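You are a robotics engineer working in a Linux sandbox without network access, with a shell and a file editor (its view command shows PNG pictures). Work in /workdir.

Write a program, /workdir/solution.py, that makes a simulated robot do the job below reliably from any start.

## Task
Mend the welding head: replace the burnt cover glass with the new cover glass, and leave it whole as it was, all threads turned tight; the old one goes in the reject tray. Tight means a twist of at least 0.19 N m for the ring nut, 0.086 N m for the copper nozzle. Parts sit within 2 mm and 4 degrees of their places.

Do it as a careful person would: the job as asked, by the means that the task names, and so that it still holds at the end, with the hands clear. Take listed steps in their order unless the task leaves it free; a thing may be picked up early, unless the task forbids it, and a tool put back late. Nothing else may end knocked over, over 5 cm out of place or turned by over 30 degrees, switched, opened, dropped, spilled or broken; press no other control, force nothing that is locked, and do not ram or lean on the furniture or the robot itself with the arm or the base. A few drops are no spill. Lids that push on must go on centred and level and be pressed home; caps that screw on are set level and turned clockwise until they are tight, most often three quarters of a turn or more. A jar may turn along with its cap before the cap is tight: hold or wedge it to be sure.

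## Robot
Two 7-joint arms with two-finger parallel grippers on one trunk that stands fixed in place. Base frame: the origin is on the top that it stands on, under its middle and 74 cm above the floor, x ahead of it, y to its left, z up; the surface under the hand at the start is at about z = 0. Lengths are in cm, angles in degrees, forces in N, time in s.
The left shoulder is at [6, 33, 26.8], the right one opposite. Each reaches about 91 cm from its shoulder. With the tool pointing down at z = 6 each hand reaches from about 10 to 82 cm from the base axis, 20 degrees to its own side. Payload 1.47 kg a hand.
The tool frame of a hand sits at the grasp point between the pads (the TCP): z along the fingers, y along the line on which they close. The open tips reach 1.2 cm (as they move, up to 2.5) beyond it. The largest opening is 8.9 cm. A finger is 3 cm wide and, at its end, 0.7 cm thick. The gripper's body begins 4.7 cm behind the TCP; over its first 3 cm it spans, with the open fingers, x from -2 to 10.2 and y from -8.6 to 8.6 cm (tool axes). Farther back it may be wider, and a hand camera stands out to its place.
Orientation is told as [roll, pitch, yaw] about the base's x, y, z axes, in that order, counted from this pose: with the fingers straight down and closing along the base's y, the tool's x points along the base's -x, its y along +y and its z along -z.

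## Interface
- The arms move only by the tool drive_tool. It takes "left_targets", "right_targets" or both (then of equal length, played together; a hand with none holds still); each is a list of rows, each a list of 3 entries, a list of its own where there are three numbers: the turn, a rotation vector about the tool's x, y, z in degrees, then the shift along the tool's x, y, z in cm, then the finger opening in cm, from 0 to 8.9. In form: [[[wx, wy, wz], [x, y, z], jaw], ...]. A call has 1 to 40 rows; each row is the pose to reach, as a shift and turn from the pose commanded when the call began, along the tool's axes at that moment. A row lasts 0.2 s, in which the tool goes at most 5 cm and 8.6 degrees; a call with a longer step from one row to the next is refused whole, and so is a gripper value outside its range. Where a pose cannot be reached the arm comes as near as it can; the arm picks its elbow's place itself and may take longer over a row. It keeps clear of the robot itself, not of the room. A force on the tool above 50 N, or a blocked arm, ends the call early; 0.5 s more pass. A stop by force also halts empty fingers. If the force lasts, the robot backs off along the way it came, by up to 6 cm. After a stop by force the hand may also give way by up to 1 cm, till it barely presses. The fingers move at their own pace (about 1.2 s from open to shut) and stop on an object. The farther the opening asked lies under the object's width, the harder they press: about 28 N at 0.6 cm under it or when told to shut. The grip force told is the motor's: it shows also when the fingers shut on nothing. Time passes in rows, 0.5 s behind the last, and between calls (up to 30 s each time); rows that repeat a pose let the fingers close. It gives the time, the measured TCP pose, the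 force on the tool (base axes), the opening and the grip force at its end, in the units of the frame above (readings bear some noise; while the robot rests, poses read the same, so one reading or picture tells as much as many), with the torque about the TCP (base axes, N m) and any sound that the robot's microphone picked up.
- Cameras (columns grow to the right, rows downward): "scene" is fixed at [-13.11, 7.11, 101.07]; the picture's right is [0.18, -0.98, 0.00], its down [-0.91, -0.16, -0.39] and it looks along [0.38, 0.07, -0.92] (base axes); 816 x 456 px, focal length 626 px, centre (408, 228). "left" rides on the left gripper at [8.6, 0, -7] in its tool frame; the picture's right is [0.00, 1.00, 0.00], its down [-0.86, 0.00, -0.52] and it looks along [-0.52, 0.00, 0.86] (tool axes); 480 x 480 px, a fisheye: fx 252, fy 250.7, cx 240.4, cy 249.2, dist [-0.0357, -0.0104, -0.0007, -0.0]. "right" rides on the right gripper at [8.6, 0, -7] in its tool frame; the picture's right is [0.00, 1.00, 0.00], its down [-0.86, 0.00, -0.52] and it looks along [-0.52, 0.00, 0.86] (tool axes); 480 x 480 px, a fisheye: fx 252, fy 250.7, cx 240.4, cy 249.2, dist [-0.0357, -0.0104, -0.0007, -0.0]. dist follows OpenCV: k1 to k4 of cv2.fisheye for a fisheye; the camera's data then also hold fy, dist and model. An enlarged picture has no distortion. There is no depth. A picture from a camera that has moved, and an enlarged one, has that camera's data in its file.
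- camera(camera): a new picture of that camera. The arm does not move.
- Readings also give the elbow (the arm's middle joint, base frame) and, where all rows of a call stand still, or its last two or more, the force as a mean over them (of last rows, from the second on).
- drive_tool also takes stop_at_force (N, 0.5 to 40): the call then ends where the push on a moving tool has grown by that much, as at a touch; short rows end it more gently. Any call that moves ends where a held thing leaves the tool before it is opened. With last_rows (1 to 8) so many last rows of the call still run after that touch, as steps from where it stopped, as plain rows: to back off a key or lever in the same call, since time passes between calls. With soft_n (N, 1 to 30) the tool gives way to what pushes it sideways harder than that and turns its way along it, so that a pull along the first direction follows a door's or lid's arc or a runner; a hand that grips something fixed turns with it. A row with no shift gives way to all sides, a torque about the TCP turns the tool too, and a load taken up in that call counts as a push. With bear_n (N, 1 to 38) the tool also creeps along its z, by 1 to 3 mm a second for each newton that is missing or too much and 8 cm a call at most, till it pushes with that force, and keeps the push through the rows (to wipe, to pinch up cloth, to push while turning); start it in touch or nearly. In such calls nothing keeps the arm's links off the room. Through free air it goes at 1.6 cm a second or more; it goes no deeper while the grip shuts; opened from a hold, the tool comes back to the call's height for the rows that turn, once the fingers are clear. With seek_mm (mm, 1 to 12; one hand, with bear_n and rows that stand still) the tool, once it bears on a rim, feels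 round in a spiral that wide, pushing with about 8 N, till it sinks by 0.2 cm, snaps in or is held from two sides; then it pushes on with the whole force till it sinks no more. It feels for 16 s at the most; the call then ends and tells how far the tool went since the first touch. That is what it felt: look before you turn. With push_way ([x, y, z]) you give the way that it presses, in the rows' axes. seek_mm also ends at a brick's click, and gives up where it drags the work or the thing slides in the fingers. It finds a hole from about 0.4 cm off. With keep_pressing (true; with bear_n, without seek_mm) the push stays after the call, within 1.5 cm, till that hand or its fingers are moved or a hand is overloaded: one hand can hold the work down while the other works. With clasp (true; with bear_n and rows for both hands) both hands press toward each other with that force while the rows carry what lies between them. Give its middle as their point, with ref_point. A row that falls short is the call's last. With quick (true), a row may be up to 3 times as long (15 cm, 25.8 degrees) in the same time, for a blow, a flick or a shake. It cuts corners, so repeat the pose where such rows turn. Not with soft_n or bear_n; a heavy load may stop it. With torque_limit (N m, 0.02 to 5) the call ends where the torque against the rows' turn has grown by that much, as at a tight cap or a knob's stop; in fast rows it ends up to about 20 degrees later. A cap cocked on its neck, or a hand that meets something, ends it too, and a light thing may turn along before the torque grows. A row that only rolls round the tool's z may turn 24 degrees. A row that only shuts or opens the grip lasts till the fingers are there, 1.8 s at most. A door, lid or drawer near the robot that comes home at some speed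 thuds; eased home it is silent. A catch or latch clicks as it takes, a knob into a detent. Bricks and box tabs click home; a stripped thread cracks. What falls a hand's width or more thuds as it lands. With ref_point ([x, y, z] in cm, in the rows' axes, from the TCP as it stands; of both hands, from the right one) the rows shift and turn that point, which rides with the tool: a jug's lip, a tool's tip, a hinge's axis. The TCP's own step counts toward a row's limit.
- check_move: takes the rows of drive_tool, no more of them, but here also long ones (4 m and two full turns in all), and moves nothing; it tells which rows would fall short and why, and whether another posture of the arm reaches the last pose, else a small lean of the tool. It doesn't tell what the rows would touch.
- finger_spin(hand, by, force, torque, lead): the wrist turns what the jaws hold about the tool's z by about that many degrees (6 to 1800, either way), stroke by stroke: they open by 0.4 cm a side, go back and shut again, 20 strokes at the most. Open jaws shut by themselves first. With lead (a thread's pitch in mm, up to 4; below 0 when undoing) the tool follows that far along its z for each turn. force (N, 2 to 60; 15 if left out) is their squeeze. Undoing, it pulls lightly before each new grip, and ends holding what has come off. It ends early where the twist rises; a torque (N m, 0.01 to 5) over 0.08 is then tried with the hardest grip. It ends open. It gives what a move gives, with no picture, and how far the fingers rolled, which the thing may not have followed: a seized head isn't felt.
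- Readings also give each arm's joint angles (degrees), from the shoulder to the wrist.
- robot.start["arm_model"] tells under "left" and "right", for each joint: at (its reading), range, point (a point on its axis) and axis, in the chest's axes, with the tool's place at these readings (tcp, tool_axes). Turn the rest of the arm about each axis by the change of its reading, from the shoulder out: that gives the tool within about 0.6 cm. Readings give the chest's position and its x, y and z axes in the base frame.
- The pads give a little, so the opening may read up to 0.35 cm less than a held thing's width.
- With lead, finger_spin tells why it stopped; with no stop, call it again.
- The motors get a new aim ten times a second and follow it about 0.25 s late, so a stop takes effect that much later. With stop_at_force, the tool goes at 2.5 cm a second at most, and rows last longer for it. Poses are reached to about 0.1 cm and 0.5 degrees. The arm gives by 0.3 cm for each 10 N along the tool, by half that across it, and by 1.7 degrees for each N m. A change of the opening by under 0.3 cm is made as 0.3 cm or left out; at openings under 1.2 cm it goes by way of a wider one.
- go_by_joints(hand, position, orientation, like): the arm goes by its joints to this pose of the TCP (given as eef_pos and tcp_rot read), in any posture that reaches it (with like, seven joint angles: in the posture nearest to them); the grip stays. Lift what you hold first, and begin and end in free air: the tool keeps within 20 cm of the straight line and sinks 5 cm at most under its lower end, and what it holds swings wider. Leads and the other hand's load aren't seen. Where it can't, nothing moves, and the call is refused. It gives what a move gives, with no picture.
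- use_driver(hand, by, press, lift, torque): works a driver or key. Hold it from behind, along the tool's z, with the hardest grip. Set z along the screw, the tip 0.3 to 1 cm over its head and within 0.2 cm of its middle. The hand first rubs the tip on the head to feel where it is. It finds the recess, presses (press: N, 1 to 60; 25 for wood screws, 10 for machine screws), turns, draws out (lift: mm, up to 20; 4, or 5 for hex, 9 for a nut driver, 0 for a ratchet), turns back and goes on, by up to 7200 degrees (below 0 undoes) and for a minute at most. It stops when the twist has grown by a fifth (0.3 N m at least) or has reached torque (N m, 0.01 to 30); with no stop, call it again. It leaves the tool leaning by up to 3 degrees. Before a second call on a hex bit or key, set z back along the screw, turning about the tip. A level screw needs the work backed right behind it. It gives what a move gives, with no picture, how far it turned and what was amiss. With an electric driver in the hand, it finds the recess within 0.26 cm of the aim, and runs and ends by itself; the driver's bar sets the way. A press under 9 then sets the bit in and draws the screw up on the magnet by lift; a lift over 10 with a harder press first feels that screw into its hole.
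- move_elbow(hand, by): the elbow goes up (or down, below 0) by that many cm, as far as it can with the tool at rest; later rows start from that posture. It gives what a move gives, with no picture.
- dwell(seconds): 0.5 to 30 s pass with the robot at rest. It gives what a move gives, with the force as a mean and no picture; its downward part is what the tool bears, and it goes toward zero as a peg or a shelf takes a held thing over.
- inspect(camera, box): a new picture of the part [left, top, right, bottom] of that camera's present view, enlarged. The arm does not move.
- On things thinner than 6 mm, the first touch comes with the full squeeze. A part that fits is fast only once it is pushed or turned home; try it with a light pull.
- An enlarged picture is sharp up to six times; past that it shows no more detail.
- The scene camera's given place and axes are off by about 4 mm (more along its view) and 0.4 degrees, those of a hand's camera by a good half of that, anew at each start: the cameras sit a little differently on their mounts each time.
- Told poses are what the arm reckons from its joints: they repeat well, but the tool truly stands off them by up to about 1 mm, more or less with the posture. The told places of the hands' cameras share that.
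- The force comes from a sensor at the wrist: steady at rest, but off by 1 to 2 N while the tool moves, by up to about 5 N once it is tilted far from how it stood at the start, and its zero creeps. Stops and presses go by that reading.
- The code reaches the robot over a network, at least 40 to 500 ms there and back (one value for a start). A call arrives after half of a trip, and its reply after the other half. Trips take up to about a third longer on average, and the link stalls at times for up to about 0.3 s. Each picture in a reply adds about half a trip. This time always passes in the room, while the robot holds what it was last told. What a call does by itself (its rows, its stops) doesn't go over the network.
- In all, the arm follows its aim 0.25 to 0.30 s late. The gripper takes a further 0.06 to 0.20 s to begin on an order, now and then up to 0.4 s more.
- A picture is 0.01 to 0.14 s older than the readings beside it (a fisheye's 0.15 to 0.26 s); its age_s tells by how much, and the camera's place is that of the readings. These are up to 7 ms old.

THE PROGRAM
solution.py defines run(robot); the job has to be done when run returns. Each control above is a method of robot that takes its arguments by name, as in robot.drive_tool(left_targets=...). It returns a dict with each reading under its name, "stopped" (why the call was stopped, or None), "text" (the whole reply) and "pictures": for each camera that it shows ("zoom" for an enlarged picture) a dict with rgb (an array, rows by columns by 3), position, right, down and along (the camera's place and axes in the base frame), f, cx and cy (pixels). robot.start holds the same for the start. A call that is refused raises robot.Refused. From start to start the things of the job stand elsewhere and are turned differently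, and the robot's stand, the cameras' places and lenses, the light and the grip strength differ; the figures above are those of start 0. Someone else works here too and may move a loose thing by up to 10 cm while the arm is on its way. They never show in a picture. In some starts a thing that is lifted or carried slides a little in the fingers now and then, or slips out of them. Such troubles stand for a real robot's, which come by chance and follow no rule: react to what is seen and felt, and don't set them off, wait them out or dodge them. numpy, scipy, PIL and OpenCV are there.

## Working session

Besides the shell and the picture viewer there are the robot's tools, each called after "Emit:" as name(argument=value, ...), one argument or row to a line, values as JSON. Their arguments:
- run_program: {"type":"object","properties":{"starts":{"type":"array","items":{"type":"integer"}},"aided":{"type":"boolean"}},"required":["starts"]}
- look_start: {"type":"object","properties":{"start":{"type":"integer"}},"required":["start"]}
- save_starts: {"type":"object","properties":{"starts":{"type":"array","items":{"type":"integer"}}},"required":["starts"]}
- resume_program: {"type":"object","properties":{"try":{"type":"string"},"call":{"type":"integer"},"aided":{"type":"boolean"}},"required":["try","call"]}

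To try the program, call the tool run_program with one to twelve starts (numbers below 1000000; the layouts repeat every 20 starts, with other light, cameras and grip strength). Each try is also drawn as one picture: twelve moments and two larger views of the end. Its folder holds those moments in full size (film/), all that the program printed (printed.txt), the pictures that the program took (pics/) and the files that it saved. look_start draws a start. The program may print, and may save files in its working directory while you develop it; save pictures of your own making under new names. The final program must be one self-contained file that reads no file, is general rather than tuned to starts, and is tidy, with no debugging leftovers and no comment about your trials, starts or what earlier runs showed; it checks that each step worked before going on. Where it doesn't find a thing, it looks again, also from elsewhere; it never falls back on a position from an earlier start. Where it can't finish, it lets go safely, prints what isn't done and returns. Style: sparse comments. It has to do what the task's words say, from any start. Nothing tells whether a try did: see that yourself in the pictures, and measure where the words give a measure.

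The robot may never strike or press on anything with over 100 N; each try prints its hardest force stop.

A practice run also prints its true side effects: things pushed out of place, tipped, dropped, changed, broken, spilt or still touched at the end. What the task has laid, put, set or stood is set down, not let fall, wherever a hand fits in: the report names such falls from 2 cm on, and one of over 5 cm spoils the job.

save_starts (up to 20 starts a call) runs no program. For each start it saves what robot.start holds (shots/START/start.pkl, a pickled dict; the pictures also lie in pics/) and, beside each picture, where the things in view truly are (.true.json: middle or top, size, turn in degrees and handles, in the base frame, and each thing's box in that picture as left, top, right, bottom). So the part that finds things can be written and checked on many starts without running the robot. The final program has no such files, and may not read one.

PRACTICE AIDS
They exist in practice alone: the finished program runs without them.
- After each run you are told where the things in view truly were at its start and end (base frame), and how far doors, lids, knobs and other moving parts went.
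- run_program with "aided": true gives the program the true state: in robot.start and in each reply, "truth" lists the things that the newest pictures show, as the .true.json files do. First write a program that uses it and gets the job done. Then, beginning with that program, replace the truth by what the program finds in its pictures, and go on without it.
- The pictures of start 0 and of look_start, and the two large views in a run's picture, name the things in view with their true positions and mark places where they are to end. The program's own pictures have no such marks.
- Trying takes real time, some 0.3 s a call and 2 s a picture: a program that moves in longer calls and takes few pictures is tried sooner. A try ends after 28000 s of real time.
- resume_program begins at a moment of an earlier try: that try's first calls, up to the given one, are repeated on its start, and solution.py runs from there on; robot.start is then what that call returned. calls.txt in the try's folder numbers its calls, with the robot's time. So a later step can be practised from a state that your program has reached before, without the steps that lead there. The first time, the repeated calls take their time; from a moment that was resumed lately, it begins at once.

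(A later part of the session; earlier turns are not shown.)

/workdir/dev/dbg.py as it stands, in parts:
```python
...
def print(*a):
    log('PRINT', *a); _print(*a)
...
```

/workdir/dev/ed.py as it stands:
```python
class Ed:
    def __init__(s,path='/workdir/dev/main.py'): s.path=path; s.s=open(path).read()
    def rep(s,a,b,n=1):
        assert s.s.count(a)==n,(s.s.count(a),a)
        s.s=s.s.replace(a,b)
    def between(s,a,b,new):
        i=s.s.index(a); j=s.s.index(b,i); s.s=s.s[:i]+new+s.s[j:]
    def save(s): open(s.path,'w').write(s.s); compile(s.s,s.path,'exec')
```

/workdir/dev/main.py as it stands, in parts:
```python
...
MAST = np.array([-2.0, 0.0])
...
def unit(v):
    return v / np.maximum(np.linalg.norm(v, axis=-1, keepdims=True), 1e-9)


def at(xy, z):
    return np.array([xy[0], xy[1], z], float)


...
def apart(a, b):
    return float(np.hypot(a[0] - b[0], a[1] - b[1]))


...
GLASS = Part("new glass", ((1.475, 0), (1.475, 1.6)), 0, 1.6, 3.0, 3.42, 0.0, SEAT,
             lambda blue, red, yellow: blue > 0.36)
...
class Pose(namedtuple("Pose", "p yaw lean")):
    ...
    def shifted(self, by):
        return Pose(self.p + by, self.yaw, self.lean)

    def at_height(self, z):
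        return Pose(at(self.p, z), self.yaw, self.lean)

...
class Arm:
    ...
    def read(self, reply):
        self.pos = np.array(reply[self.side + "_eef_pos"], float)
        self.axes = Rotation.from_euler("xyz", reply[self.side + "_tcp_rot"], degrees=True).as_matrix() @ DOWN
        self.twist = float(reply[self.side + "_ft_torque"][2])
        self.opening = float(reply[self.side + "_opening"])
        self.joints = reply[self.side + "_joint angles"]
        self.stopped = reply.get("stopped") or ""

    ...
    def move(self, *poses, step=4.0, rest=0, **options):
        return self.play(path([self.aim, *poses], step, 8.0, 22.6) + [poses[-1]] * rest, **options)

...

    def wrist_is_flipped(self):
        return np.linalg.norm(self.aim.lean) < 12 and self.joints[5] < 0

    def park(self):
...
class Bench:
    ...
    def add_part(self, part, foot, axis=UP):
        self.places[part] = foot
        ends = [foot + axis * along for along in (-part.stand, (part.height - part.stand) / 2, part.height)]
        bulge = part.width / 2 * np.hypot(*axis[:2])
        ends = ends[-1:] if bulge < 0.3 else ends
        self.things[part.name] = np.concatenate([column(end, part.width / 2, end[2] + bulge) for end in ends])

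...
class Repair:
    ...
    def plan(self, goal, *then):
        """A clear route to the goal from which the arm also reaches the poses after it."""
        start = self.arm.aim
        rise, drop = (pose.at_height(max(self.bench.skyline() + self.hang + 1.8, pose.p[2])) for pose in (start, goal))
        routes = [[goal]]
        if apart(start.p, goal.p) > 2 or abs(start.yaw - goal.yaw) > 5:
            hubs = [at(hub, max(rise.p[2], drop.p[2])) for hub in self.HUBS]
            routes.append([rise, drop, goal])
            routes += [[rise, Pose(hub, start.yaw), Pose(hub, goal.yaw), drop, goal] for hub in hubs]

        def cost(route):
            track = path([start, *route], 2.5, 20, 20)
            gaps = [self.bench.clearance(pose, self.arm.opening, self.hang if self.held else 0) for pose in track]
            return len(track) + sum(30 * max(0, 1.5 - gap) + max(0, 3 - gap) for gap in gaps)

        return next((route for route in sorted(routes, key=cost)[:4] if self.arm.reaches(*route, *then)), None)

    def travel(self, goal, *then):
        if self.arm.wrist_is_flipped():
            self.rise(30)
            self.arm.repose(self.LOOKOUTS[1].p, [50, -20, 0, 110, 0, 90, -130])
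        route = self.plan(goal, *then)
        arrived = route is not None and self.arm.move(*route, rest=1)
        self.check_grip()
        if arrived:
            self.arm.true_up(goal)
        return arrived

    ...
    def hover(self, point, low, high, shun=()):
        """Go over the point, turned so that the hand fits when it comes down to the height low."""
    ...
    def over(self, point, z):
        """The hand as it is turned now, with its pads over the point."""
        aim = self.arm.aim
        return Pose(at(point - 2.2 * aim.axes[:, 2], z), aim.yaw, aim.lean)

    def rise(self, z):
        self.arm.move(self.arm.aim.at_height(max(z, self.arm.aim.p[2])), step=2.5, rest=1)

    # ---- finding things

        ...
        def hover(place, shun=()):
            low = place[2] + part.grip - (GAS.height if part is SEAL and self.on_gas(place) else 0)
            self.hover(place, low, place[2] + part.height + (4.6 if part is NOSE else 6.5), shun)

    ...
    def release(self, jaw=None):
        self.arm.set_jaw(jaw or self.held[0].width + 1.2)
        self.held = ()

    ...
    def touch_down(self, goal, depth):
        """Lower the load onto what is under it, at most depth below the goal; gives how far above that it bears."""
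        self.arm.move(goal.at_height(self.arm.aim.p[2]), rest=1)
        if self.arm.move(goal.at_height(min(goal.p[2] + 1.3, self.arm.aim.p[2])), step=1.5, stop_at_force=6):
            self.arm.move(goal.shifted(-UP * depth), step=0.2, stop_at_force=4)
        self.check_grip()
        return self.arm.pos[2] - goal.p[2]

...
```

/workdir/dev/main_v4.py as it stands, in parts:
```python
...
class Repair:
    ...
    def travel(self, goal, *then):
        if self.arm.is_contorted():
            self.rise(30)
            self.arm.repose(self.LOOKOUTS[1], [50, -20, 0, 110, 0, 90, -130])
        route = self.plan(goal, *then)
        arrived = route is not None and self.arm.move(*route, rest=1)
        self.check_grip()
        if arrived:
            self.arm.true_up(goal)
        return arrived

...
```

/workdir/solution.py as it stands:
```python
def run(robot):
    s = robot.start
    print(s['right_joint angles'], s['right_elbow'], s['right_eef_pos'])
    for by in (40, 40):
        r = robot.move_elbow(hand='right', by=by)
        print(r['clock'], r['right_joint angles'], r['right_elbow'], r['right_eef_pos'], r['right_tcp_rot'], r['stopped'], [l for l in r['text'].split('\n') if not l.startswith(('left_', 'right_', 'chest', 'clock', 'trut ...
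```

Emit:
resume_program(
  try="044_start14",
  call=208,
  aided=true,
)

```text
start 14: the program ran to its end; ended at 288 s after 2 calls; force stops 0; side effects: none; picture: runs/045_start14/film.png
truly, at the start (base frame, cm): new cover glass middle [4.6, 10.3, 0.8], turned 76.0 degrees; nose cone middle [12.0, 20.0, 11.4], turned -90.0 degrees; spatter shield middle [12.0, 20.0, 13.9], turned -90.0 degrees; ring nut middle [12.0, 20.0, 9.0], turned -90.0 degrees; copper nozzle middle [12.0, 20.0, 15.8], turned -90.0 degrees; reject tray top [12.6, 0.5, 0.4], turned -90.0 degrees; leaflet middle [38.3, 17.9, 13.3], turned -94.0 degrees; bench bin middle [43.0, 78.0, 4.3], turned -93.0 degrees; bench bin middle [43.0, 62.0, 4.3], turned -90.0 degrees
truly, at the end (base frame, cm): new cover glass middle [12.0, 20.0, 7.7], turned -90.0 degrees; gas ring middle [15.1, -11.9, 0.8], turned -105.0 degrees; seal ring middle [15.1, -11.9, 1.8], turned -105.0 degrees; nose cone middle [24.9, 8.1, 3.8], turned -90.0 degrees; spatter shield middle [24.9, 8.1, 6.3], turned -90.0 degrees; ring nut middle [25.0, 8.1, 2.3], turned -134.0 degrees; copper nozzle middle [24.9, 8.1, 8.1], turned -90.0 degrees; burnt cover glass middle [12.9, 0.7, 1.2], turned 75.0 degrees; reject tray top [12.6, 0.5, 0.4], turned -90.0 degrees; reject tray middle [12.6, 0.5, 1.3], turned -90.0 degrees; leaflet middle [38.3, 17.9, 13.3], turned -94.0 degrees
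[-54.9, 76.2, 113.5, 168.5, -64.6, 80.9, -80.4] [26.01, -53.12, 35.81] [15.09, -11.98, 9.1]
287.1 [-56.1, 73.4, 114.2, 168.7, -63.4, 78.3, -81.4] [25.29, -53.11, 37.2] [15.1, -11.97, 8.99] [0.0, -0.2, 14.9] None ['right hand out of reach, approached as far as the arm can: row 1']
288.1 [-56.1, 73.5, 114.2, 168.7, -63.5, 78.3, -81.4] [25.29, -53.11, 37.2] [15.09, -11.96, 8.99] [0.0, -0.2, 14.9] None ['right hand out of reach, approached as far as the arm can: row 1']
```

```bash
cd /workdir && python3 - <<'E'
import re,glob,numpy as np
for r in ('033','034','044'):
  for f in sorted(glob.glob(f'/workdir/runs/{r}_start*/log.txt')):
    js=[[int(v) for v in m.split(',')] for m in re.findall(r' J=\[([-\d, ]*)\]',open(f).read())][3:]
    if not js: continue
    js=np.array(js); print(f.split('/')[-2], 'j1',js[:,0].min(),js[:,0].max(),'j2',js[:,1].min(),js[:,1].max(),'j3',js[:,2].min(),js[:,2].max(),'j5',js[:,4].min(),js[:,4].max(), 'last', js[-1][:5])
E
grep -o '^    \[[0-9]*\] t=[0-9.]* n=[0-9]* p=[^]]*\]\| J=[^]]*\]' runs/044_start14/log.txt | paste - - | awk 'NR>140 && NR<172' | cut -c1-120
```

```text
044_start0 j1 38 110 j2 -52 24 j3 -28 49 j5 -10 44 last [77 15 -5 86  1]
044_start10 j1 37 175 j2 -98 -2 j3 -94 24 j5 -88 21 last [172 -50 -70 106 -47]
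044_start12 j1 -27 56 j2 -20 91 j3 16 131 j5 -89 7 last [ 32  61  95  60 -66]
044_start13 j1 -57 67 j2 -30 51 j3 6 111 j5 -66 13 last [ 20  36  72  80 -34]
044_start14 j1 -90 59 j2 -24 111 j3 16 149 j5 -84 17 last [-30  82 144 140 -40]
044_start17 j1 -13 60 j2 -35 43 j3 27 72 j5 -42 24 last [ 26  26  61  85 -22]
044_start18 j1 41 82 j2 -50 10 j3 16 47 j5 -6 33 last [ 75 -50  23 142  18]
044_start3 j1 31 175 j2 -97 3 j3 -102 23 j5 -91 18 last [175 -61 -68 100 -56]
044_start4 j1 20 68 j2 -21 43 j3 3 47 j5 -33 8 last [ 47  35  38  63 -21]
044_start5 j1 40 171 j2 -88 -2 j3 -98 27 j5 -84 22 last [170 -50 -74 102 -48]
044_start7 j1 14 88 j2 -35 40 j3 -30 57 j5 -34 34 last [ 34  29  44  74 -20]
044_start8 j1 33 74 j2 -20 42 j3 -5 44 j5 -31 12 last [ 48  34  36  64 -19]
    [211] t=290.8 n=5 p=[15.04, -11.92, 14.9]	 J=[-39, 97, 123, 161, -61, 107, -71]
    [213] t=292.3 n=3 p=[15.17, -11.88, 9.0]	 J=[-45, 100, 108, 166, -74, 104, -73]
    [215] t=294.1 n=2 p=[15.2, -11.81, 6.72]	 J=[-47, 102, 102, 168, -81, 104, -74]
    [216] t=295.0 n=7 p=[15.2, -11.81, 6.6]	 J=[-47, 102, 102, 168, -81, 104, -74]
    [217] t=296.8 n=5 p=[15.16, -11.88, 14.97]	 J=[-40, 96, 123, 161, -60, 105, -72]
    [219] t=298.4 n=3 p=[15.13, -11.96, 8.97]	 J=[-46, 98, 109, 167, -74, 102, -74]
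    [221] t=300.6 n=2 p=[15.18, -11.93, 6.68]	 J=[-45, 111, 101, 168, -84, 113, -73]
    [222] t=301.5 n=7 p=[15.19, -11.92, 6.61]	 J=[-45, 111, 101, 168, -84, 113, -73]
    [223] t=303.3 n=5 p=[15.13, -11.98, 14.96]	 J=[-40, 97, 123, 161, -60, 106, -71]
    [225] t=304.9 n=3 p=[15.11, -11.94, 9.05]	 J=[-46, 99, 109, 167, -74, 103, -74]
    [227] t=306.9 n=2 p=[15.11, -11.97, 6.74]	 J=[-46, 108, 102, 168, -83, 110, -73]
    [228] t=307.9 n=7 p=[15.08, -11.96, 6.77]	 J=[-46, 108, 102, 168, -83, 110, -73]
    [229] t=309.6 n=5 p=[15.07, -11.92, 14.9]	 J=[-39, 98, 123, 161, -61, 107, -71]
    [231] t=311.2 n=3 p=[15.18, -11.88, 9.01]	 J=[-45, 99, 109, 167, -74, 103, -73]
    [233] t=313.3 n=2 p=[15.14, -11.89, 6.71]	 J=[-46, 105, 102, 168, -82, 108, -73]
    [234] t=314.2 n=7 p=[15.13, -11.9, 6.61]	 J=[-46, 105, 101, 168, -82, 108, -73]
    [235] t=316.0 n=5 p=[15.14, -11.92, 14.96]	 J=[-40, 96, 123, 161, -60, 106, -71]
    [237] t=317.6 n=3 p=[15.14, -11.93, 9.03]	 J=[-45, 98, 109, 167, -74, 103, -74]
    [239] t=319.7 n=2 p=[15.18, -11.88, 6.67]	 J=[-44, 111, 101, 168, -84, 113, -73]
    [240] t=320.7 n=7 p=[15.17, -11.88, 6.7]	 J=[-44, 111, 101, 168, -84, 113, -73]
    [241] t=322.5 n=5 p=[15.11, -11.94, 14.89]	 J=[-39, 97, 123, 161, -61, 107, -71]
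    [242] t=323.6 n=1 p=[15.12, -11.94, 14.88]	 J=[-39, 97, 123, 161, -61, 107, -71]
    [243] t=326.0 n=8 p=[15.13, -11.93, 29.95]	 J=[-30, 82, 144, 140, -40, 114, -70]
```

Emit:
resume_program(
  try="044_start14",
  call=205,
  aided=true,
)

```text
start 14: the program ran to its end; ended at 285 s after 2 calls; force stops 0; side effects: none; picture: runs/046_start14/film.png
truly, at the start (base frame, cm): new cover glass middle [4.6, 10.3, 0.8], turned 76.0 degrees; nose cone middle [12.0, 20.0, 11.4], turned -90.0 degrees; spatter shield middle [12.0, 20.0, 13.9], turned -90.0 degrees; ring nut middle [12.0, 20.0, 9.0], turned -90.0 degrees; copper nozzle middle [12.0, 20.0, 15.8], turned -90.0 degrees; reject tray top [12.6, 0.5, 0.4], turned -90.0 degrees; leaflet middle [38.3, 17.9, 13.3], turned -94.0 degrees; bench bin middle [43.0, 78.0, 4.3], turned -93.0 degrees; bench bin middle [43.0, 62.0, 4.3], turned -90.0 degrees
truly, at the end (base frame, cm): new cover glass middle [12.0, 20.0, 7.7], turned -90.0 degrees; gas ring middle [15.1, -11.9, 0.8], turned -105.0 degrees; seal ring middle [15.1, -11.9, 1.8], turned -105.0 degrees; nose cone middle [24.9, 8.1, 3.8], turned -90.0 degrees; spatter shield middle [24.9, 8.1, 6.3], turned -90.0 degrees; ring nut middle [25.0, 8.1, 2.3], turned -134.0 degrees; copper nozzle middle [24.9, 8.1, 8.1], turned -90.0 degrees; burnt cover glass middle [12.9, 0.7, 1.2], turned 75.0 degrees; reject tray top [12.6, 0.5, 0.4], turned -90.0 degrees; reject tray middle [12.6, 0.5, 1.3], turned -90.0 degrees; leaflet middle [38.3, 17.9, 13.3], turned -94.0 degrees
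[19.9, 55.8, 85.3, 105.1, -57.8, 77.7, -74.9] [27.31, -19.82, 42.91] [12.07, 19.91, 15.01]
283.8 [59.2, 18.5, 26.6, 108.8, -10.0, 55.2, -104.6] [10.99, -20.01, 53.1] [12.09, 19.96, 15.0] [-0.2, 0.0, 15.0] None ['right hand out of reach, approached as far as the arm can: row 1']
284.8 [59.1, 18.5, 26.7, 108.8, -10.2, 55.1, -104.5] [10.99, -20.01, 53.1] [12.11, 19.95, 14.97] [-0.2, 0.0, 15.0] None ['right hand out of reach, approached as far as the arm can: row 1']
```

```bash
cd /workdir && python3 - <<'E'
exec(open('dev/ed.py').read())
e=Ed()
e.rep("""    def wrist_is_flipped(self):
        return np.linalg.norm(self.aim.lean) < 12 and self.joints[5] < 0
""","""    def raise_elbow(self):
        \"\"\"The elbow swings aside in tight places and would stay there.\"\"\"
        if abs(self.joints[4]) > 45:
            self.read(self.robot.move_elbow(hand=self.side, by=40))

    def is_contorted(self):
        inside_out = self.joints[1] > 60 and self.joints[2] > 100
        return np.linalg.norm(self.aim.lean) < 12 and (self.joints[5] < 0 or inside_out)
""")
e.rep("self.arm.wrist_is_flipped()","self.arm.is_contorted()")
e.rep("""            routes.append([rise, drop, goal])
""","""            routes = [[rise, drop, goal]]
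""")
e.rep("""        self.arm.move(self.arm.aim.at_height(max(z, self.arm.aim.p[2])), step=2.5, rest=1)
""","""        self.arm.move(self.arm.aim.at_height(max(z, self.arm.aim.p[2])), step=2.5, rest=1)
        self.arm.raise_elbow()
""")
e.save()
E
cat > dev/x10.py <<'E'

# practice only: carry the glass to an awkward place first
_TARGETS = {(5, 10): (-3, 9), (17, 16): (-6, 10), (19, 14): (0, 9), (4, -8): (-3, -9), (30, -11): (3, -19.5), (25, -6): (7, -21), (32, -8): (10, -21), (28, -2): (-6, -14),
            (23, 10): (4, 21), (20, 7): (6, 6.5), (18, -19): (11, -22), (18, 5): (-2, 22)}
_bring0 = Repair.bring
_DONE = []
def _awkward(self, pile, put):
    if pile == (GLASS,) and not _DONE:
        _DONE.append(1)
        g, back = self.bench.places[GLASS], self.arm.aim
        target = at(_TARGETS[min(_TARGETS, key=lambda k: apart(k, g))], 0)
        def there():
            self.hover(target, GLASS.grip, 9)
            self.touch_down(self.over(target, GLASS.grip), 1.2); self.release(); self.rise(10)
        _bring0(self, (GLASS,), there)
        self.travel(back); self.rise(back.p[2]); self.bench.add_part(GLASS, g)
        print('DROP moved to', target, 'call', _STATE['n'])
    return _bring0(self, pile, put)
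Repair.bring = _awkward
E
cat dev/main.py dev/dbg.py dev/x10.py > solution.py; python3 -m py_compile solution.py; rm -rf __pycache__
```

```text
(no output)
```

Emit:
run_program(
  starts=[14,12,4,18,10,5,3,0,13,8,1,17],
  aided=true,
)

```text
start 14: the program ran to its end; ended at 293 s after 339 calls; force stops 0; side effects: none; picture: runs/047_start14/film.png
truly, at the start (base frame, cm): new cover glass middle [4.6, 10.3, 0.8], turned 76.0 degrees; nose cone middle [12.0, 20.0, 11.4], turned -90.0 degrees; spatter shield middle [12.0, 20.0, 13.9], turned -90.0 degrees; ring nut middle [12.0, 20.0, 9.0], turned -90.0 degrees; copper nozzle middle [12.0, 20.0, 15.8], turned -90.0 degrees; reject tray top [12.6, 0.5, 0.4], turned -90.0 degrees; leaflet middle [38.3, 17.9, 13.3], turned -94.0 degrees; bench bin middle [43.0, 78.0, 4.3], turned -93.0 degrees; bench bin middle [43.0, 62.0, 4.3], turned -90.0 degrees
truly, at the end (base frame, cm): new cover glass middle [-3.0, 9.1, 0.8], turned 165.0 degrees; gas ring middle [29.1, -14.0, 0.8], turned -150.0 degrees; seal ring middle [29.1, -14.0, 1.8], turned -149.0 degrees; nose cone middle [15.0, -11.9, 3.8], turned -90.0 degrees; spatter shield middle [15.0, -11.9, 6.3], turned -90.0 degrees; ring nut middle [14.9, -12.0, 2.3], turned -135.0 degrees; copper nozzle middle [15.0, -11.9, 8.1], turned -90.0 degrees; burnt cover glass middle [12.8, 0.6, 1.2], turned 76.0 degrees; reject tray top [12.7, 0.5, 0.4], turned -90.0 degrees; reject tray middle [12.7, 0.5, 1.3], turned -90.0 degrees; leaflet middle [38.3, 17.9, 13.3], turned -94.0 degrees
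DROP moved to [-3.  9.  0.] call 177
Stopped: the hand cannot get to [ 5. 10.]. Not done: fit the new glass; put the rings back; screw the nose on tight
t 292.9 calls 339

start 12: the program ran to its end; ended at 414 s after 247 calls; force stops 0; side effects: none; picture: runs/047_start12/film.png
truly, at the start (base frame, cm): new cover glass middle [17.3, 15.8, 0.8], turned -164.0 degrees; nose cone middle [27.0, 25.0, 11.4], turned -90.0 degrees; spatter shield middle [27.0, 25.0, 13.9], turned -90.0 degrees; ring nut middle [27.0, 25.0, 9.0], turned -90.0 degrees; copper nozzle middle [27.0, 25.0, 15.8], turned -90.0 degrees; reject tray top [29.9, 3.6, 0.4], turned 62.0 degrees; reject tray middle [29.9, 3.6, 1.3], turned 62.0 degrees; bench bin middle [58.0, 67.0, 4.3], turned -90.0 degrees; leaflet middle [52.8, 21.3, 13.3], turned -79.0 degrees
truly, at the end (base frame, cm): new cover glass middle [27.0, 25.0, 7.7], turned -165.0 degrees; nose cone middle [27.0, 25.0, 11.4], turned -90.0 degrees; spatter shield middle [27.0, 25.0, 13.9], turned -90.0 degrees; ring nut middle [27.0, 25.0, 9.0], turned -117.0 degrees; copper nozzle middle [27.0, 25.0, 15.8], turned -90.0 degrees; burnt cover glass middle [30.0, 3.4, 1.2], turned -105.0 degrees; reject tray top [29.9, 3.6, 0.4], turned 62.0 degrees; leaflet middle [52.8, 21.3, 13.3], turned -79.0 degrees; reject tray middle [29.9, 3.6, 1.3], turned 62.0 degrees
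DROP moved to [-6. 10.  0.] call 139
The cover glass is replaced and the ring nut is tight.
t 414.2 calls 247

start 4: the program ran to its end; ended at 413 s after 260 calls; force stops 0; side effects: none; picture: runs/047_start4/film.png
truly, at the start (base frame, cm): new cover glass middle [18.9, 13.5, 0.8], turned -150.0 degrees; nose cone middle [27.0, 25.0, 11.4], turned -90.0 degrees; spatter shield middle [27.0, 25.0, 13.9], turned -90.0 degrees; ring nut middle [27.0, 25.0, 9.0], turned -90.0 degrees; copper nozzle middle [27.0, 25.0, 15.8], turned -90.0 degrees; reject tray top [24.5, -0.7, 0.4], turned -75.0 degrees; leaflet middle [54.3, 28.8, 13.3], turned -94.0 degrees; reject tray middle [24.5, -0.7, 1.3], turned -75.0 degrees
truly, at the end (base frame, cm): new cover glass middle [27.0, 25.0, 7.7], turned -165.0 degrees; nose cone middle [27.0, 25.0, 11.4], turned -91.0 degrees; spatter shield middle [27.0, 25.0, 13.9], turned -91.0 degrees; ring nut middle [27.0, 25.0, 9.0], turned -117.0 degrees; copper nozzle middle [27.0, 25.0, 15.8], turned -91.0 degrees; burnt cover glass middle [24.4, -0.6, 1.2], turned -91.0 degrees; reject tray top [24.5, -0.7, 0.4], turned -75.0 degrees; leaflet middle [54.3, 28.8, 13.3], turned -94.0 degrees; reject tray middle [24.5, -0.7, 1.3], turned -75.0 degrees
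DROP moved to [0. 9. 0.] call 146
The cover glass is replaced and the ring nut is tight.
t 413.2 calls 260

start 18: the program ran to its end; ended at 451 s after 289 calls; force stops 0; side effects: none; picture: runs/047_start18/film.png
truly, at the start (base frame, cm): new cover glass middle [3.5, -7.9, 0.8], turned -82.0 degrees; nose cone middle [17.0, 20.0, 11.4], turned -90.0 degrees; spatter shield middle [17.0, 20.0, 13.9], turned -90.0 degrees; ring nut middle [17.0, 20.0, 9.0], turned -90.0 degrees; copper nozzle middle [17.0, 20.0, 15.8], turned -90.0 degrees; reject tray top [27.8, -10.0, 0.4], turned -79.0 degrees; leaflet middle [41.2, 27.2, 13.3], turned -80.0 degrees; bench bin middle [48.0, 62.0, 4.3], turned -90.0 degrees; reject tray middle [27.8, -10.0, 1.3], turned -79.0 degrees
truly, at the end (base frame, cm): nose cone middle [17.0, 20.0, 11.4], turned -91.0 degrees; spatter shield middle [17.0, 20.0, 13.9], turned -91.0 degrees; ring nut middle [17.0, 20.0, 9.0], turned -46.0 degrees; copper nozzle middle [17.0, 20.0, 15.8], turned -91.0 degrees; burnt cover glass middle [28.9, -7.3, 1.2], turned -90.0 degrees; reject tray top [27.8, -9.9, 0.4], turned -79.0 degrees; leaflet middle [41.2, 27.2, 13.3], turned -80.0 degrees; reject tray middle [27.8, -9.9, 1.3], turned -79.0 degrees
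DROP moved to [-3. -9.  0.] call 156
The cover glass is replaced and the ring nut is tight.
t 450.7 calls 289

start 10: the program ran to its end; ended at 510 s after 602 calls; force stops 0; side effects: none; picture: runs/047_start10/film.png
truly, at the start (base frame, cm): new cover glass middle [29.9, -11.0, 0.8], turned -23.0 degrees; nose cone middle [22.0, 10.0, 11.4], turned -90.0 degrees; spatter shield middle [22.0, 10.0, 13.9], turned -90.0 degrees; ring nut middle [22.0, 10.0, 9.0], turned -90.0 degrees; copper nozzle middle [22.0, 10.0, 15.8], turned -90.0 degrees; reject tray top [13.7, -17.8, 0.4], turned -72.0 degrees; leaflet middle [48.5, 17.2, 13.3], turned -103.0 degrees
truly, at the end (base frame, cm): new cover glass middle [22.0, 10.0, 7.7], turned -25.0 degrees; nose cone middle [22.1, 10.0, 11.4], turned -89.0 degrees; spatter shield middle [22.1, 10.0, 13.9], turned -89.0 degrees; ring nut middle [22.0, 10.0, 9.0], turned -119.0 degrees; copper nozzle middle [22.1, 10.0, 15.8], turned -89.0 degrees; burnt cover glass middle [13.6, -17.7, 1.2], turned -89.0 degrees; reject tray top [13.7, -17.8, 0.4], turned -72.0 degrees; leaflet middle [48.5, 17.2, 13.3], turned -103.0 degrees; reject tray middle [13.7, -17.8, 1.3], turned -72.0 degrees
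DROP moved to [  3.  -19.5   0. ] call 300
Trying again: the new glass sits askew in the fingers
The cover glass is replaced and the ring nut is tight.
t 510.4 calls 602

start 5: the program ran to its end; ended at 628 s after 492 calls; force stops 0; side effects: none; picture: runs/047_start5/film.png
truly, at the start (base frame, cm): new cover glass middle [24.7, -6.4, 0.8], turned 96.0 degrees; nose cone middle [27.0, 10.0, 11.4], turned -90.0 degrees; spatter shield middle [27.0, 10.0, 13.9], turned -90.0 degrees; ring nut middle [27.0, 10.0, 9.0], turned -90.0 degrees; copper nozzle middle [27.0, 10.0, 15.8], turned -90.0 degrees; reject tray top [26.4, -18.7, 0.4], turned -56.0 degrees; leaflet middle [52.1, 14.1, 13.3], turned -74.0 degrees; reject tray middle [26.4, -18.7, 1.3], turned -56.0 degrees
truly, at the end (base frame, cm): new cover glass middle [27.0, 10.0, 7.7], turned 136.0 degrees; nose cone middle [27.0, 10.0, 11.4], turned -91.0 degrees; spatter shield middle [27.0, 10.0, 13.9], turned -91.0 degrees; ring nut middle [27.0, 10.0, 9.0], turned -119.0 degrees; copper nozzle middle [27.0, 10.0, 15.8], turned -91.0 degrees; burnt cover glass middle [26.4, -18.5, 1.2], turned -90.0 degrees; reject tray top [26.4, -18.6, 0.4], turned -56.0 degrees; leaflet middle [52.1, 14.1, 13.3], turned -74.0 degrees; reject tray middle [26.4, -18.6, 1.3], turned -56.0 degrees
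DROP moved to [  7. -21.   0.] call 222
Trying again: the new glass sits askew in the fingers
The cover glass is replaced and the ring nut is tight.
t 627.2 calls 492

start 3: the program ran to its end; ended at 697 s after 680 calls; force stops 0; side effects: none; picture: runs/047_start3/film.png
truly, at the start (base frame, cm): new cover glass middle [32.3, -8.3, 0.8], turned -50.0 degrees; nose cone middle [27.0, 10.0, 11.4], turned -90.0 degrees; spatter shield middle [27.0, 10.0, 13.9], turned -90.0 degrees; ring nut middle [27.0, 10.0, 9.0], turned -90.0 degrees; copper nozzle middle [27.0, 10.0, 15.8], turned -90.0 degrees; reject tray top [13.9, 3.6, 0.4], turned 126.0 degrees; leaflet middle [53.7, 14.1, 13.3], turned -103.0 degrees
truly, at the end (base frame, cm): new cover glass middle [27.0, 10.0, 7.7], turned 35.0 degrees; nose cone middle [27.0, 10.0, 11.4], turned -91.0 degrees; spatter shield middle [27.0, 10.0, 13.9], turned -91.0 degrees; ring nut middle [27.0, 10.0, 9.0], turned -117.0 degrees; copper nozzle middle [27.0, 10.0, 15.8], turned -91.0 degrees; burnt cover glass middle [14.0, 3.5, 1.2], turned 119.0 degrees; reject tray top [14.0, 3.6, 0.4], turned 126.0 degrees; reject tray middle [14.0, 3.6, 1.3], turned 126.0 degrees; leaflet middle [53.7, 14.1, 13.3], turned -103.0 degrees
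DROP moved to [ 10. -21.   0.] call 223
Trying again: the new glass sits askew in the fingers
Trying again: the gas ring slipped out of the fingers
Trying again: the seal ring slipped out of the fingers
The cover glass is replaced and the ring nut is tight.
t 696.6 calls 680

start 0: the program ran to its end; ended at 236 s after 190 calls; force stops 0; side effects: none; picture: runs/047_start0/film.png
truly, at the start (base frame, cm): new cover glass middle [27.6, -2.0, 0.8], turned -42.0 degrees; nose cone middle [22.0, 20.0, 11.4], turned -90.0 degrees; spatter shield middle [22.0, 20.0, 13.9], turned -90.0 degrees; ring nut middle [22.0, 20.0, 9.0], turned -90.0 degrees; copper nozzle middle [22.0, 20.0, 15.8], turned -90.0 degrees; reject tray top [16.8, -1.2, 0.4], turned -73.0 degrees; leaflet middle [44.4, 20.9, 13.3], turned -82.0 degrees; bench bin middle [53.0, 62.0, 4.3], turned -90.0 degrees; reject tray middle [16.8, -1.2, 1.3], turned -73.0 degrees
truly, at the end (base frame, cm): new cover glass middle [-6.0, -4.3, 0.8], turned -53.0 degrees; gas ring middle [37.0, -12.0, 0.8], turned -91.0 degrees; seal ring middle [37.0, -12.0, 1.8], turned -91.0 degrees; nose cone middle [21.1, -13.9, 3.8], turned -92.0 degrees; spatter shield middle [21.1, -13.9, 6.3], turned -92.0 degrees; ring nut middle [21.1, -13.9, 2.3], turned -123.0 degrees; copper nozzle middle [21.1, -13.9, 8.1], turned -92.0 degrees; burnt cover glass middle [16.8, -1.1, 1.2], turned -45.0 degrees; reject tray top [16.9, -1.2, 0.4], turned -73.0 degrees; reject tray middle [16.9, -1.2, 1.3], turned -73.0 degrees; leaflet middle [44.4, 20.9, 13.3], turned -82.0 degrees
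DROP moved to [ -6. -14.   0.] call 139
Trying again: the new glass slipped out of the fingers
Stopped: the new glass is not to be found. Not done: fit the new glass; put the rings back; screw the nose on tight
t 236.3 calls 190

start 13: the program ran to its end; ended at 311 s after 247 calls; force stops 0; side effects: none; picture: runs/047_start13/film.png
truly, at the start (base frame, cm): new cover glass middle [23.2, 10.2, 0.8], turned -129.0 degrees; nose cone middle [27.0, 20.0, 11.4], turned -90.0 degrees; spatter shield middle [27.0, 20.0, 13.9], turned -90.0 degrees; ring nut middle [27.0, 20.0, 9.0], turned -90.0 degrees; copper nozzle middle [27.0, 20.0, 15.8], turned -90.0 degrees; reject tray top [31.9, -1.4, 0.4], turned -116.0 degrees; leaflet middle [51.4, 11.7, 13.3], turned -85.0 degrees; reject tray middle [31.9, -1.4, 1.3], turned -116.0 degrees; bench bin middle [58.0, 62.0, 4.3], turned -90.0 degrees
truly, at the end (base frame, cm): nose cone middle [27.0, 20.0, 11.4], turned -90.0 degrees; spatter shield middle [27.0, 20.0, 13.9], turned -90.0 degrees; ring nut middle [27.0, 20.0, 9.0], turned -116.0 degrees; copper nozzle middle [27.0, 20.0, 15.8], turned -90.0 degrees; burnt cover glass middle [32.0, -1.4, 1.2], turned -120.0 degrees; reject tray top [31.9, -1.4, 0.4], turned -116.0 degrees; leaflet middle [51.4, 11.7, 13.3], turned -85.0 degrees; reject tray middle [31.9, -1.4, 1.3], turned -116.0 degrees
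DROP moved to [ 4. 21.  0.] call 137
The cover glass is replaced and the ring nut is tight.
t 311.2 calls 247

start 8: the program ran to its end; ended at 319 s after 245 calls; force stops 0; side effects: none; picture: runs/047_start8/film.png
truly, at the start (base frame, cm): new cover glass middle [19.5, 7.0, 0.8], turned 64.0 degrees; nose cone middle [27.0, 25.0, 11.4], turned -90.0 degrees; spatter shield middle [27.0, 25.0, 13.9], turned -90.0 degrees; ring nut middle [27.0, 25.0, 9.0], turned -90.0 degrees; copper nozzle middle [27.0, 25.0, 15.8], turned -90.0 degrees; reject tray top [30.7, 2.8, 0.4], turned -36.0 degrees; leaflet middle [52.9, 18.0, 13.3], turned -99.0 degrees; reject tray middle [30.7, 2.8, 1.3], turned -36.0 degrees; bench bin middle [58.0, 67.0, 4.3], turned -90.0 degrees
truly, at the end (base frame, cm): new cover glass middle [27.0, 25.0, 7.7], turned 94.0 degrees; nose cone middle [27.1, 25.0, 11.4], turned -91.0 degrees; spatter shield middle [27.1, 25.0, 13.9], turned -91.0 degrees; ring nut middle [27.0, 25.0, 9.0], turned -117.0 degrees; copper nozzle middle [27.1, 25.0, 15.8], turned -91.0 degrees; burnt cover glass middle [30.7, 2.7, 1.2], turned -90.0 degrees; reject tray top [30.8, 2.8, 0.4], turned -36.0 degrees; leaflet middle [52.9, 18.0, 13.3], turned -99.0 degrees; reject tray middle [30.8, 2.8, 1.3], turned -36.0 degrees
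DROP moved to [6.  6.5 0. ] call 137
The cover glass is replaced and the ring nut is tight.
t 318.7 calls 245

start 1: the program ran to its end; ended at 387 s after 495 calls; force stops 0; side effects: none; picture: runs/047_start1/film.png
truly, at the start (base frame, cm): new cover glass middle [17.8, -18.8, 0.8], turned 64.0 degrees; nose cone middle [27.0, 10.0, 11.4], turned -90.0 degrees; spatter shield middle [27.0, 10.0, 13.9], turned -90.0 degrees; ring nut middle [27.0, 10.0, 9.0], turned -90.0 degrees; copper nozzle middle [27.0, 10.0, 15.8], turned -90.0 degrees; reject tray top [33.3, -10.7, 0.4], turned -154.0 degrees; leaflet middle [53.9, 11.2, 13.3], turned -97.0 degrees; reject tray middle [33.3, -10.7, 1.3], turned -154.0 degrees
truly, at the end (base frame, cm): new cover glass middle [27.0, 10.0, 7.7], turned -27.0 degrees; nose cone middle [27.0, 10.0, 11.4], turned -91.0 degrees; spatter shield middle [27.0, 10.0, 13.9], turned -91.0 degrees; ring nut middle [27.0, 10.0, 9.0], turned -118.0 degrees; copper nozzle middle [27.0, 10.0, 15.8], turned -91.0 degrees; burnt cover glass middle [33.2, -10.5, 1.2], turned -76.0 degrees; reject tray top [33.3, -10.6, 0.4], turned -154.0 degrees; leaflet middle [53.9, 11.2, 13.3], turned -97.0 degrees; reject tray middle [33.3, -10.6, 1.3], turned -154.0 degrees
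DROP moved to [ 11. -22.   0.] call 217
Trying again: the new glass sits askew in the fingers
The cover glass is replaced and the ring nut is tight.
t 386.6 calls 495

start 17: the program ran to its end; ended at 489 s after 340 calls; force stops 0; side effects: none; picture: runs/047_start17/film.png
truly, at the start (base frame, cm): new cover glass middle [18.1, 5.2, 0.8], turned -49.0 degrees; nose cone middle [22.0, 20.0, 11.4], turned -90.0 degrees; spatter shield middle [22.0, 20.0, 13.9], turned -90.0 degrees; ring nut middle [22.0, 20.0, 9.0], turned -90.0 degrees; copper nozzle middle [22.0, 20.0, 15.8], turned -90.0 degrees; reject tray top [24.4, -9.4, 0.4], turned 125.0 degrees; leaflet middle [44.4, 29.9, 13.3], turned -81.0 degrees; reject tray middle [24.4, -9.4, 1.3], turned 125.0 degrees
truly, at the end (base frame, cm): new cover glass middle [22.0, 20.0, 7.7], turned -21.0 degrees; nose cone middle [22.0, 20.0, 11.4], turned -49.0 degrees; spatter shield middle [22.0, 20.0, 13.9], turned -49.0 degrees; ring nut middle [22.0, 20.0, 9.0], turned -90.0 degrees; copper nozzle middle [22.0, 20.0, 15.8], turned -49.0 degrees; burnt cover glass middle [24.5, -9.4, 1.2], turned -91.0 degrees; reject tray top [24.4, -9.3, 0.4], turned 125.0 degrees; leaflet middle [44.4, 29.9, 13.3], turned -81.0 degrees; reject tray middle [24.4, -9.3, 1.3], turned 125.0 degrees
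DROP moved to [-2. 22.  0.] call 142
Trying again: the nose slipped out of the fingers
The cover glass is replaced and the ring nut is tight.
t 489.3 calls 340
```

```bash
cd /workdir && L=$(grep -n "DROP moved" runs/047_start14/log.txt | head -1 | cut -d: -f1); sed -n "$((L-30)),$((L+8))p" runs/047_start14/log.txt | cut -c1-250; grep -n "burnt cover" runs/047_start18/log.txt | tail -4;  grep -n "new cover" runs/047_start0/log.txt | tail -4
```

```text
    [159] t=225.6 n=15 p=[4.57, 10.11, 8.18] rpy=[-0.1, 0.0, -89.9] F=[-0.1, 0.0, 0.2] T=0.01 o=4.16 g=0.1 J=[57, 8, 35, 136, -7, 38, 7] 
    [160] inspect 
      standing new glass [ 4.68 10.29  0.  ]
< close_in  = [ 4.68 10.29  0.  ]
> pick ((new glass), [ 4.68 10.29  0.  ])
    [161] t=227.2 n=2 p=[4.61, 10.22, 6.91] rpy=[-0.1, 0.0, -89.9] F=[-0.1, -0.2, -0.2] T=0.01 o=4.16 g=0.0 J=[57, 10, 34, 136, -10, 36, 9] 
    [162] t=229.3 n=7 p=[4.67, 10.23, 3.41] rpy=[-0.1, 0.1, -89.9] F=[0.0, 0.0, 0.1] T=0.0 o=4.16 g=0.0 J=[59, 16, 31, 136, -16, 31, 13] 
    [163] t=231.6 n=1 p=[4.66, 10.26, 3.44] rpy=[-0.1, 0.1, -89.9] F=[-0.1, 0.0, 0.3] T=0.0 o=2.88 g=15.7 J=[59, 16, 31, 136, -16, 31, 13] 
    [164] t=233.3 n=3 p=[4.62, 10.21, 8.13] rpy=[-0.1, 0.0, -90.0] F=[0.0, 0.3, -0.1] T=0.0 o=2.88 g=15.2 J=[56, 8, 36, 136, -8, 38, 8] 
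        * new cover glass [4.6, 10.2, 5.5] tilt 0 yaw 76.0
> hover ([-3.  9.  0.], 3.42, 9)
    [166] t=238.8 n=19 p=[-3.02, 8.9, 10.09] rpy=[0.0, 0.2, 0.0] F=[0.0, 0.0, 0.1] T=0.0 o=2.88 g=16.4 J=[24, 19, 79, 135, -27, 45, -58] 
        * new cover glass [-3.1, 8.9, 7.4] tilt 0 yaw 166.0
    [167] t=240.0 n=2 p=[-3.0, 9.05, 9.98] rpy=[0.0, 0.3, -0.1] F=[0.1, -0.1, -0.1] T=0.0 o=2.88 g=15.9 J=[25, 20, 78, 134, -27, 45, -58] 
        * new cover glass [-3.1, 9.1, 7.3] tilt 0 yaw 166.0
> touch_down (Pose([-3.    9.    3.42],0), 1.20)
    [168] t=241.1 n=2 p=[-3.0, 9.05, 9.97] rpy=[0.0, 0.2, -0.1] F=[0.0, 0.0, -0.1] T=0.0 o=2.88 g=15.8 J=[25, 20, 78, 134, -27, 45, -58] 
    [169] t=244.0 n=4 p=[-2.99, 9.04, 4.71] rpy=[0.0, 0.3, -0.1] F=[-0.1, 0.0, 0.2] T=0.01 o=2.88 g=16.2 J=[35, 29, 66, 135, -42, 41, -48] 
        * new cover glass [-3.0, 9.0, 2.1] tilt 0 yaw 166.0
    [170] t=246.5 n=13 p=[-3.03, 9.06, 3.45] rpy=[0.0, 0.3, -0.1] F=[-0.2, -0.1, 0.4] T=0.01 o=2.88 g=16.0 J=[37, 30, 63, 134, -44, 40, -46] stopped in row 9 (right hand): the force on the tool changed by as much as was asked; the commanded pose now 
        * new cover glass [-3.1, 9.1, 0.8] tilt 0 yaw 166.0
< touch_down  = 0.03
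    [171] t=247.8 n=1 p=[-3.02, 9.06, 3.44] rpy=[0.0, 0.3, -0.1] F=[0.1, -0.1, 0.1] T=0.02 o=4.16 g=0.1 J=[37, 30, 63, 134, -44, 40, -46] 
        * new cover glass [-3.0, 9.1, 0.8] tilt 0 yaw 165.0
    [172] t=249.4 n=4 p=[-3.02, 8.98, 9.97] rpy=[-0.1, -0.1, 0.0] F=[0.1, 0.0, 0.0] T=0.0 o=4.16 g=0.0 J=[23, 23, 80, 134, -32, 47, -54] 
    [173] check: right hand would fall short: row 1 (row 1: the arm would meet the robot's body; short by 1.5 cm and 0.0 degrees; another posture of the arm reaches th
    [174] check: right hand would fall short: row 1 (row 1: the arm would meet the robot's body; short by 1.5 cm and 0.0 degrees; another posture of the arm reaches th
    [175] check: right hand would fall short: row 1 (row 1: the arm would meet the robot's body; short by 1.5 cm and 0.0 degrees; another posture of the arm reaches th
    [176] check: right hand would fall short: row 1, 2, 3, 4, 5, 6, 7, 8, 9, 10, 11, 12, 13, 14 (row 1: the arm would meet the robot's body; short by 1.5 cm and 0.0 de
    [177] t=251.5 n=2 p=[-3.02, 8.98, 9.96] rpy=[-0.2, 0.0, -0.1] F=[0.1, 0.0, 0.0] T=0.0 o=4.16 g=0.0 J=[23, 23, 80, 134, -32, 47, -54] 
PRINT DROP moved to [-3.  9.  0.] call 177
> bring ((new glass), g)
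> close_in (new glass)
> hover ([ 4.64 10.15  0.  ], 3.42, 8.10, ())
    [178] check: right hand would fall short: row 1 (row 1: the arm would meet the robot's body; short by 1.5 cm and 0.0 degrees; another posture of the arm reaches th
    [179] check: right hand would fall short: row 1 (row 1: the arm would meet the robot's body; short by 1.5 cm and 0.0 degrees; another posture of the arm reaches th
    [180] check: right hand would fall short: row 1 (row 1: the arm would meet the robot's body; short by 1.5 cm and 0.0 degrees; another posture of the arm reaches th
    [181] check: right hand would fall short: row 1, 6 (row 1: the arm would meet the robot's body; short by 1.5 cm and 0.0 degrees; another posture of the arm reaches
    [182] check: right hand would fall short: row 1 (row 1: the arm would meet the robot's body; short by 1.5 cm and 0.0 degrees; another posture of the arm reaches th
215:        * burnt cover glass [28.0, -10.2, 12.4] tilt 0 yaw -90.0
217:        * burnt cover glass [28.0, -10.2, 2.5] tilt 0 yaw -90.0
219:        * burnt cover glass [28.1, -10.2, 1.2] tilt 0 yaw -90.0
258:        * burnt cover glass [28.9, -7.3, 1.2] tilt 0 yaw -90.0
238:        * new cover glass [-6.0, -14.0, 0.8] tilt 0 yaw -43.0
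285:        * new cover glass [-6.0, -13.9, 0.8] tilt 0 yaw -44.0
287:        * new cover glass [-5.6, -4.6, 0.9] tilt 4 yaw -69.0
292:        * new cover glass [-6.0, -4.3, 0.8] tilt 0 yaw -53.0
```

```bash
cd /workdir && sed -n '246,259p' runs/047_start18/log.txt | cut -c1-170; python3 - <<'E'
exec(open('dev/ed.py').read())
e=Ed()
e.rep("""        routes = [[goal]]
        if apart(start.p, goal.p) > 2 or abs(start.yaw - goal.yaw) > 5:
""","""        if apart(start.p, MAST) < 12:
            # The mast leans over its foot.
            rise = rise.shifted(3 * unit(at(start.p[:2] - MAST, 0)))
        routes = [[goal]]
        if apart(start.p, goal.p) > 2 or abs(start.yaw - goal.yaw) > 5:
""")
e.save()
E
sed -i 's/(28, -2): (-6, -14)/(28, -2): (-4, -10)/; s/(23, 10): (4, 21)/(23, 10): (-3, 9)/; s/(20, 7): (6, 6.5)/(20, 7): (1, 8)/' dev/x10.py
cat dev/main.py dev/dbg.py dev/x10.py > solution.py; python3 -m py_compile solution.py; rm -rf __pycache__
```

```text
        * new cover glass [-3.0, -9.0, 7.3] tilt 0 yaw -157.0
> touch_down (Pose([-3.   -9.    3.42],0), 1.20)
    [149] t=221.6 n=2 p=[-3.06, -9.0, 9.98] rpy=[0.2, 0.1, 0.1] F=[0.5, 0.1, -0.2] T=-0.01 o=2.96 g=26.8 J=[111, -32, 0, 169, 0, 43, -69] 
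        * new cover glass [-3.0, -9.0, 7.4] tilt 0 yaw -157.0
    [150] t=224.5 n=4 p=[-3.04, -9.06, 4.74] rpy=[0.2, 0.0, 0.1] F=[0.6, 0.1, -0.4] T=0.0 o=2.96 g=27.1 J=[110, -20, 0, 172, 0, 27, -69] 
        * new cover glass [-3.0, -9.0, 2.1] tilt 0 yaw -157.0
    [151] t=227.0 n=13 p=[-3.08, -8.96, 3.43] rpy=[0.2, 0.0, 0.1] F=[0.5, 0.1, -0.2] T=-0.01 o=2.96 g=27.0 J=[110, -15, 0, 172, 0, 23, -70] stopped in row 9 (right hand):
        * new cover glass [-3.0, -8.9, 0.8] tilt 0 yaw -157.0
< touch_down  = 0.01
    [152] t=228.5 n=1 p=[-3.01, -9.06, 3.43] rpy=[0.2, 0.0, 0.1] F=[0.5, 0.2, -0.2] T=-0.02 o=4.16 g=0.1 J=[110, -16, 0, 172, 0, 23, -70] 
    [153] t=230.1 n=4 p=[-3.06, -9.07, 10.0] rpy=[0.1, 0.0, 0.1] F=[0.5, 0.1, -0.4] T=-0.01 o=4.16 g=0.1 J=[110, -32, 1, 169, 0, 43, -70] 
    [155] t=234.9 n=15 p=[27.97, -10.21, 8.48] rpy=[0.1, 0.0, 0.1] F=[0.5, 0.1, -0.4] T=-0.01 o=4.16 g=0.0 J=[60, -15, -15, 159, -6, 36, -129] 
        * burnt cover glass [28.9, -7.3, 1.2] tilt 0 yaw -90.0
    [156] t=236.2 n=2 p=[27.95, -10.22, 8.47] rpy=[0.1, 0.0, 0.1] F=[0.6, 0.2, -0.3] T=-0.01 o=4.16 g=0.0 J=[60, -15, -15, 159, -6, 36, -129] 
```

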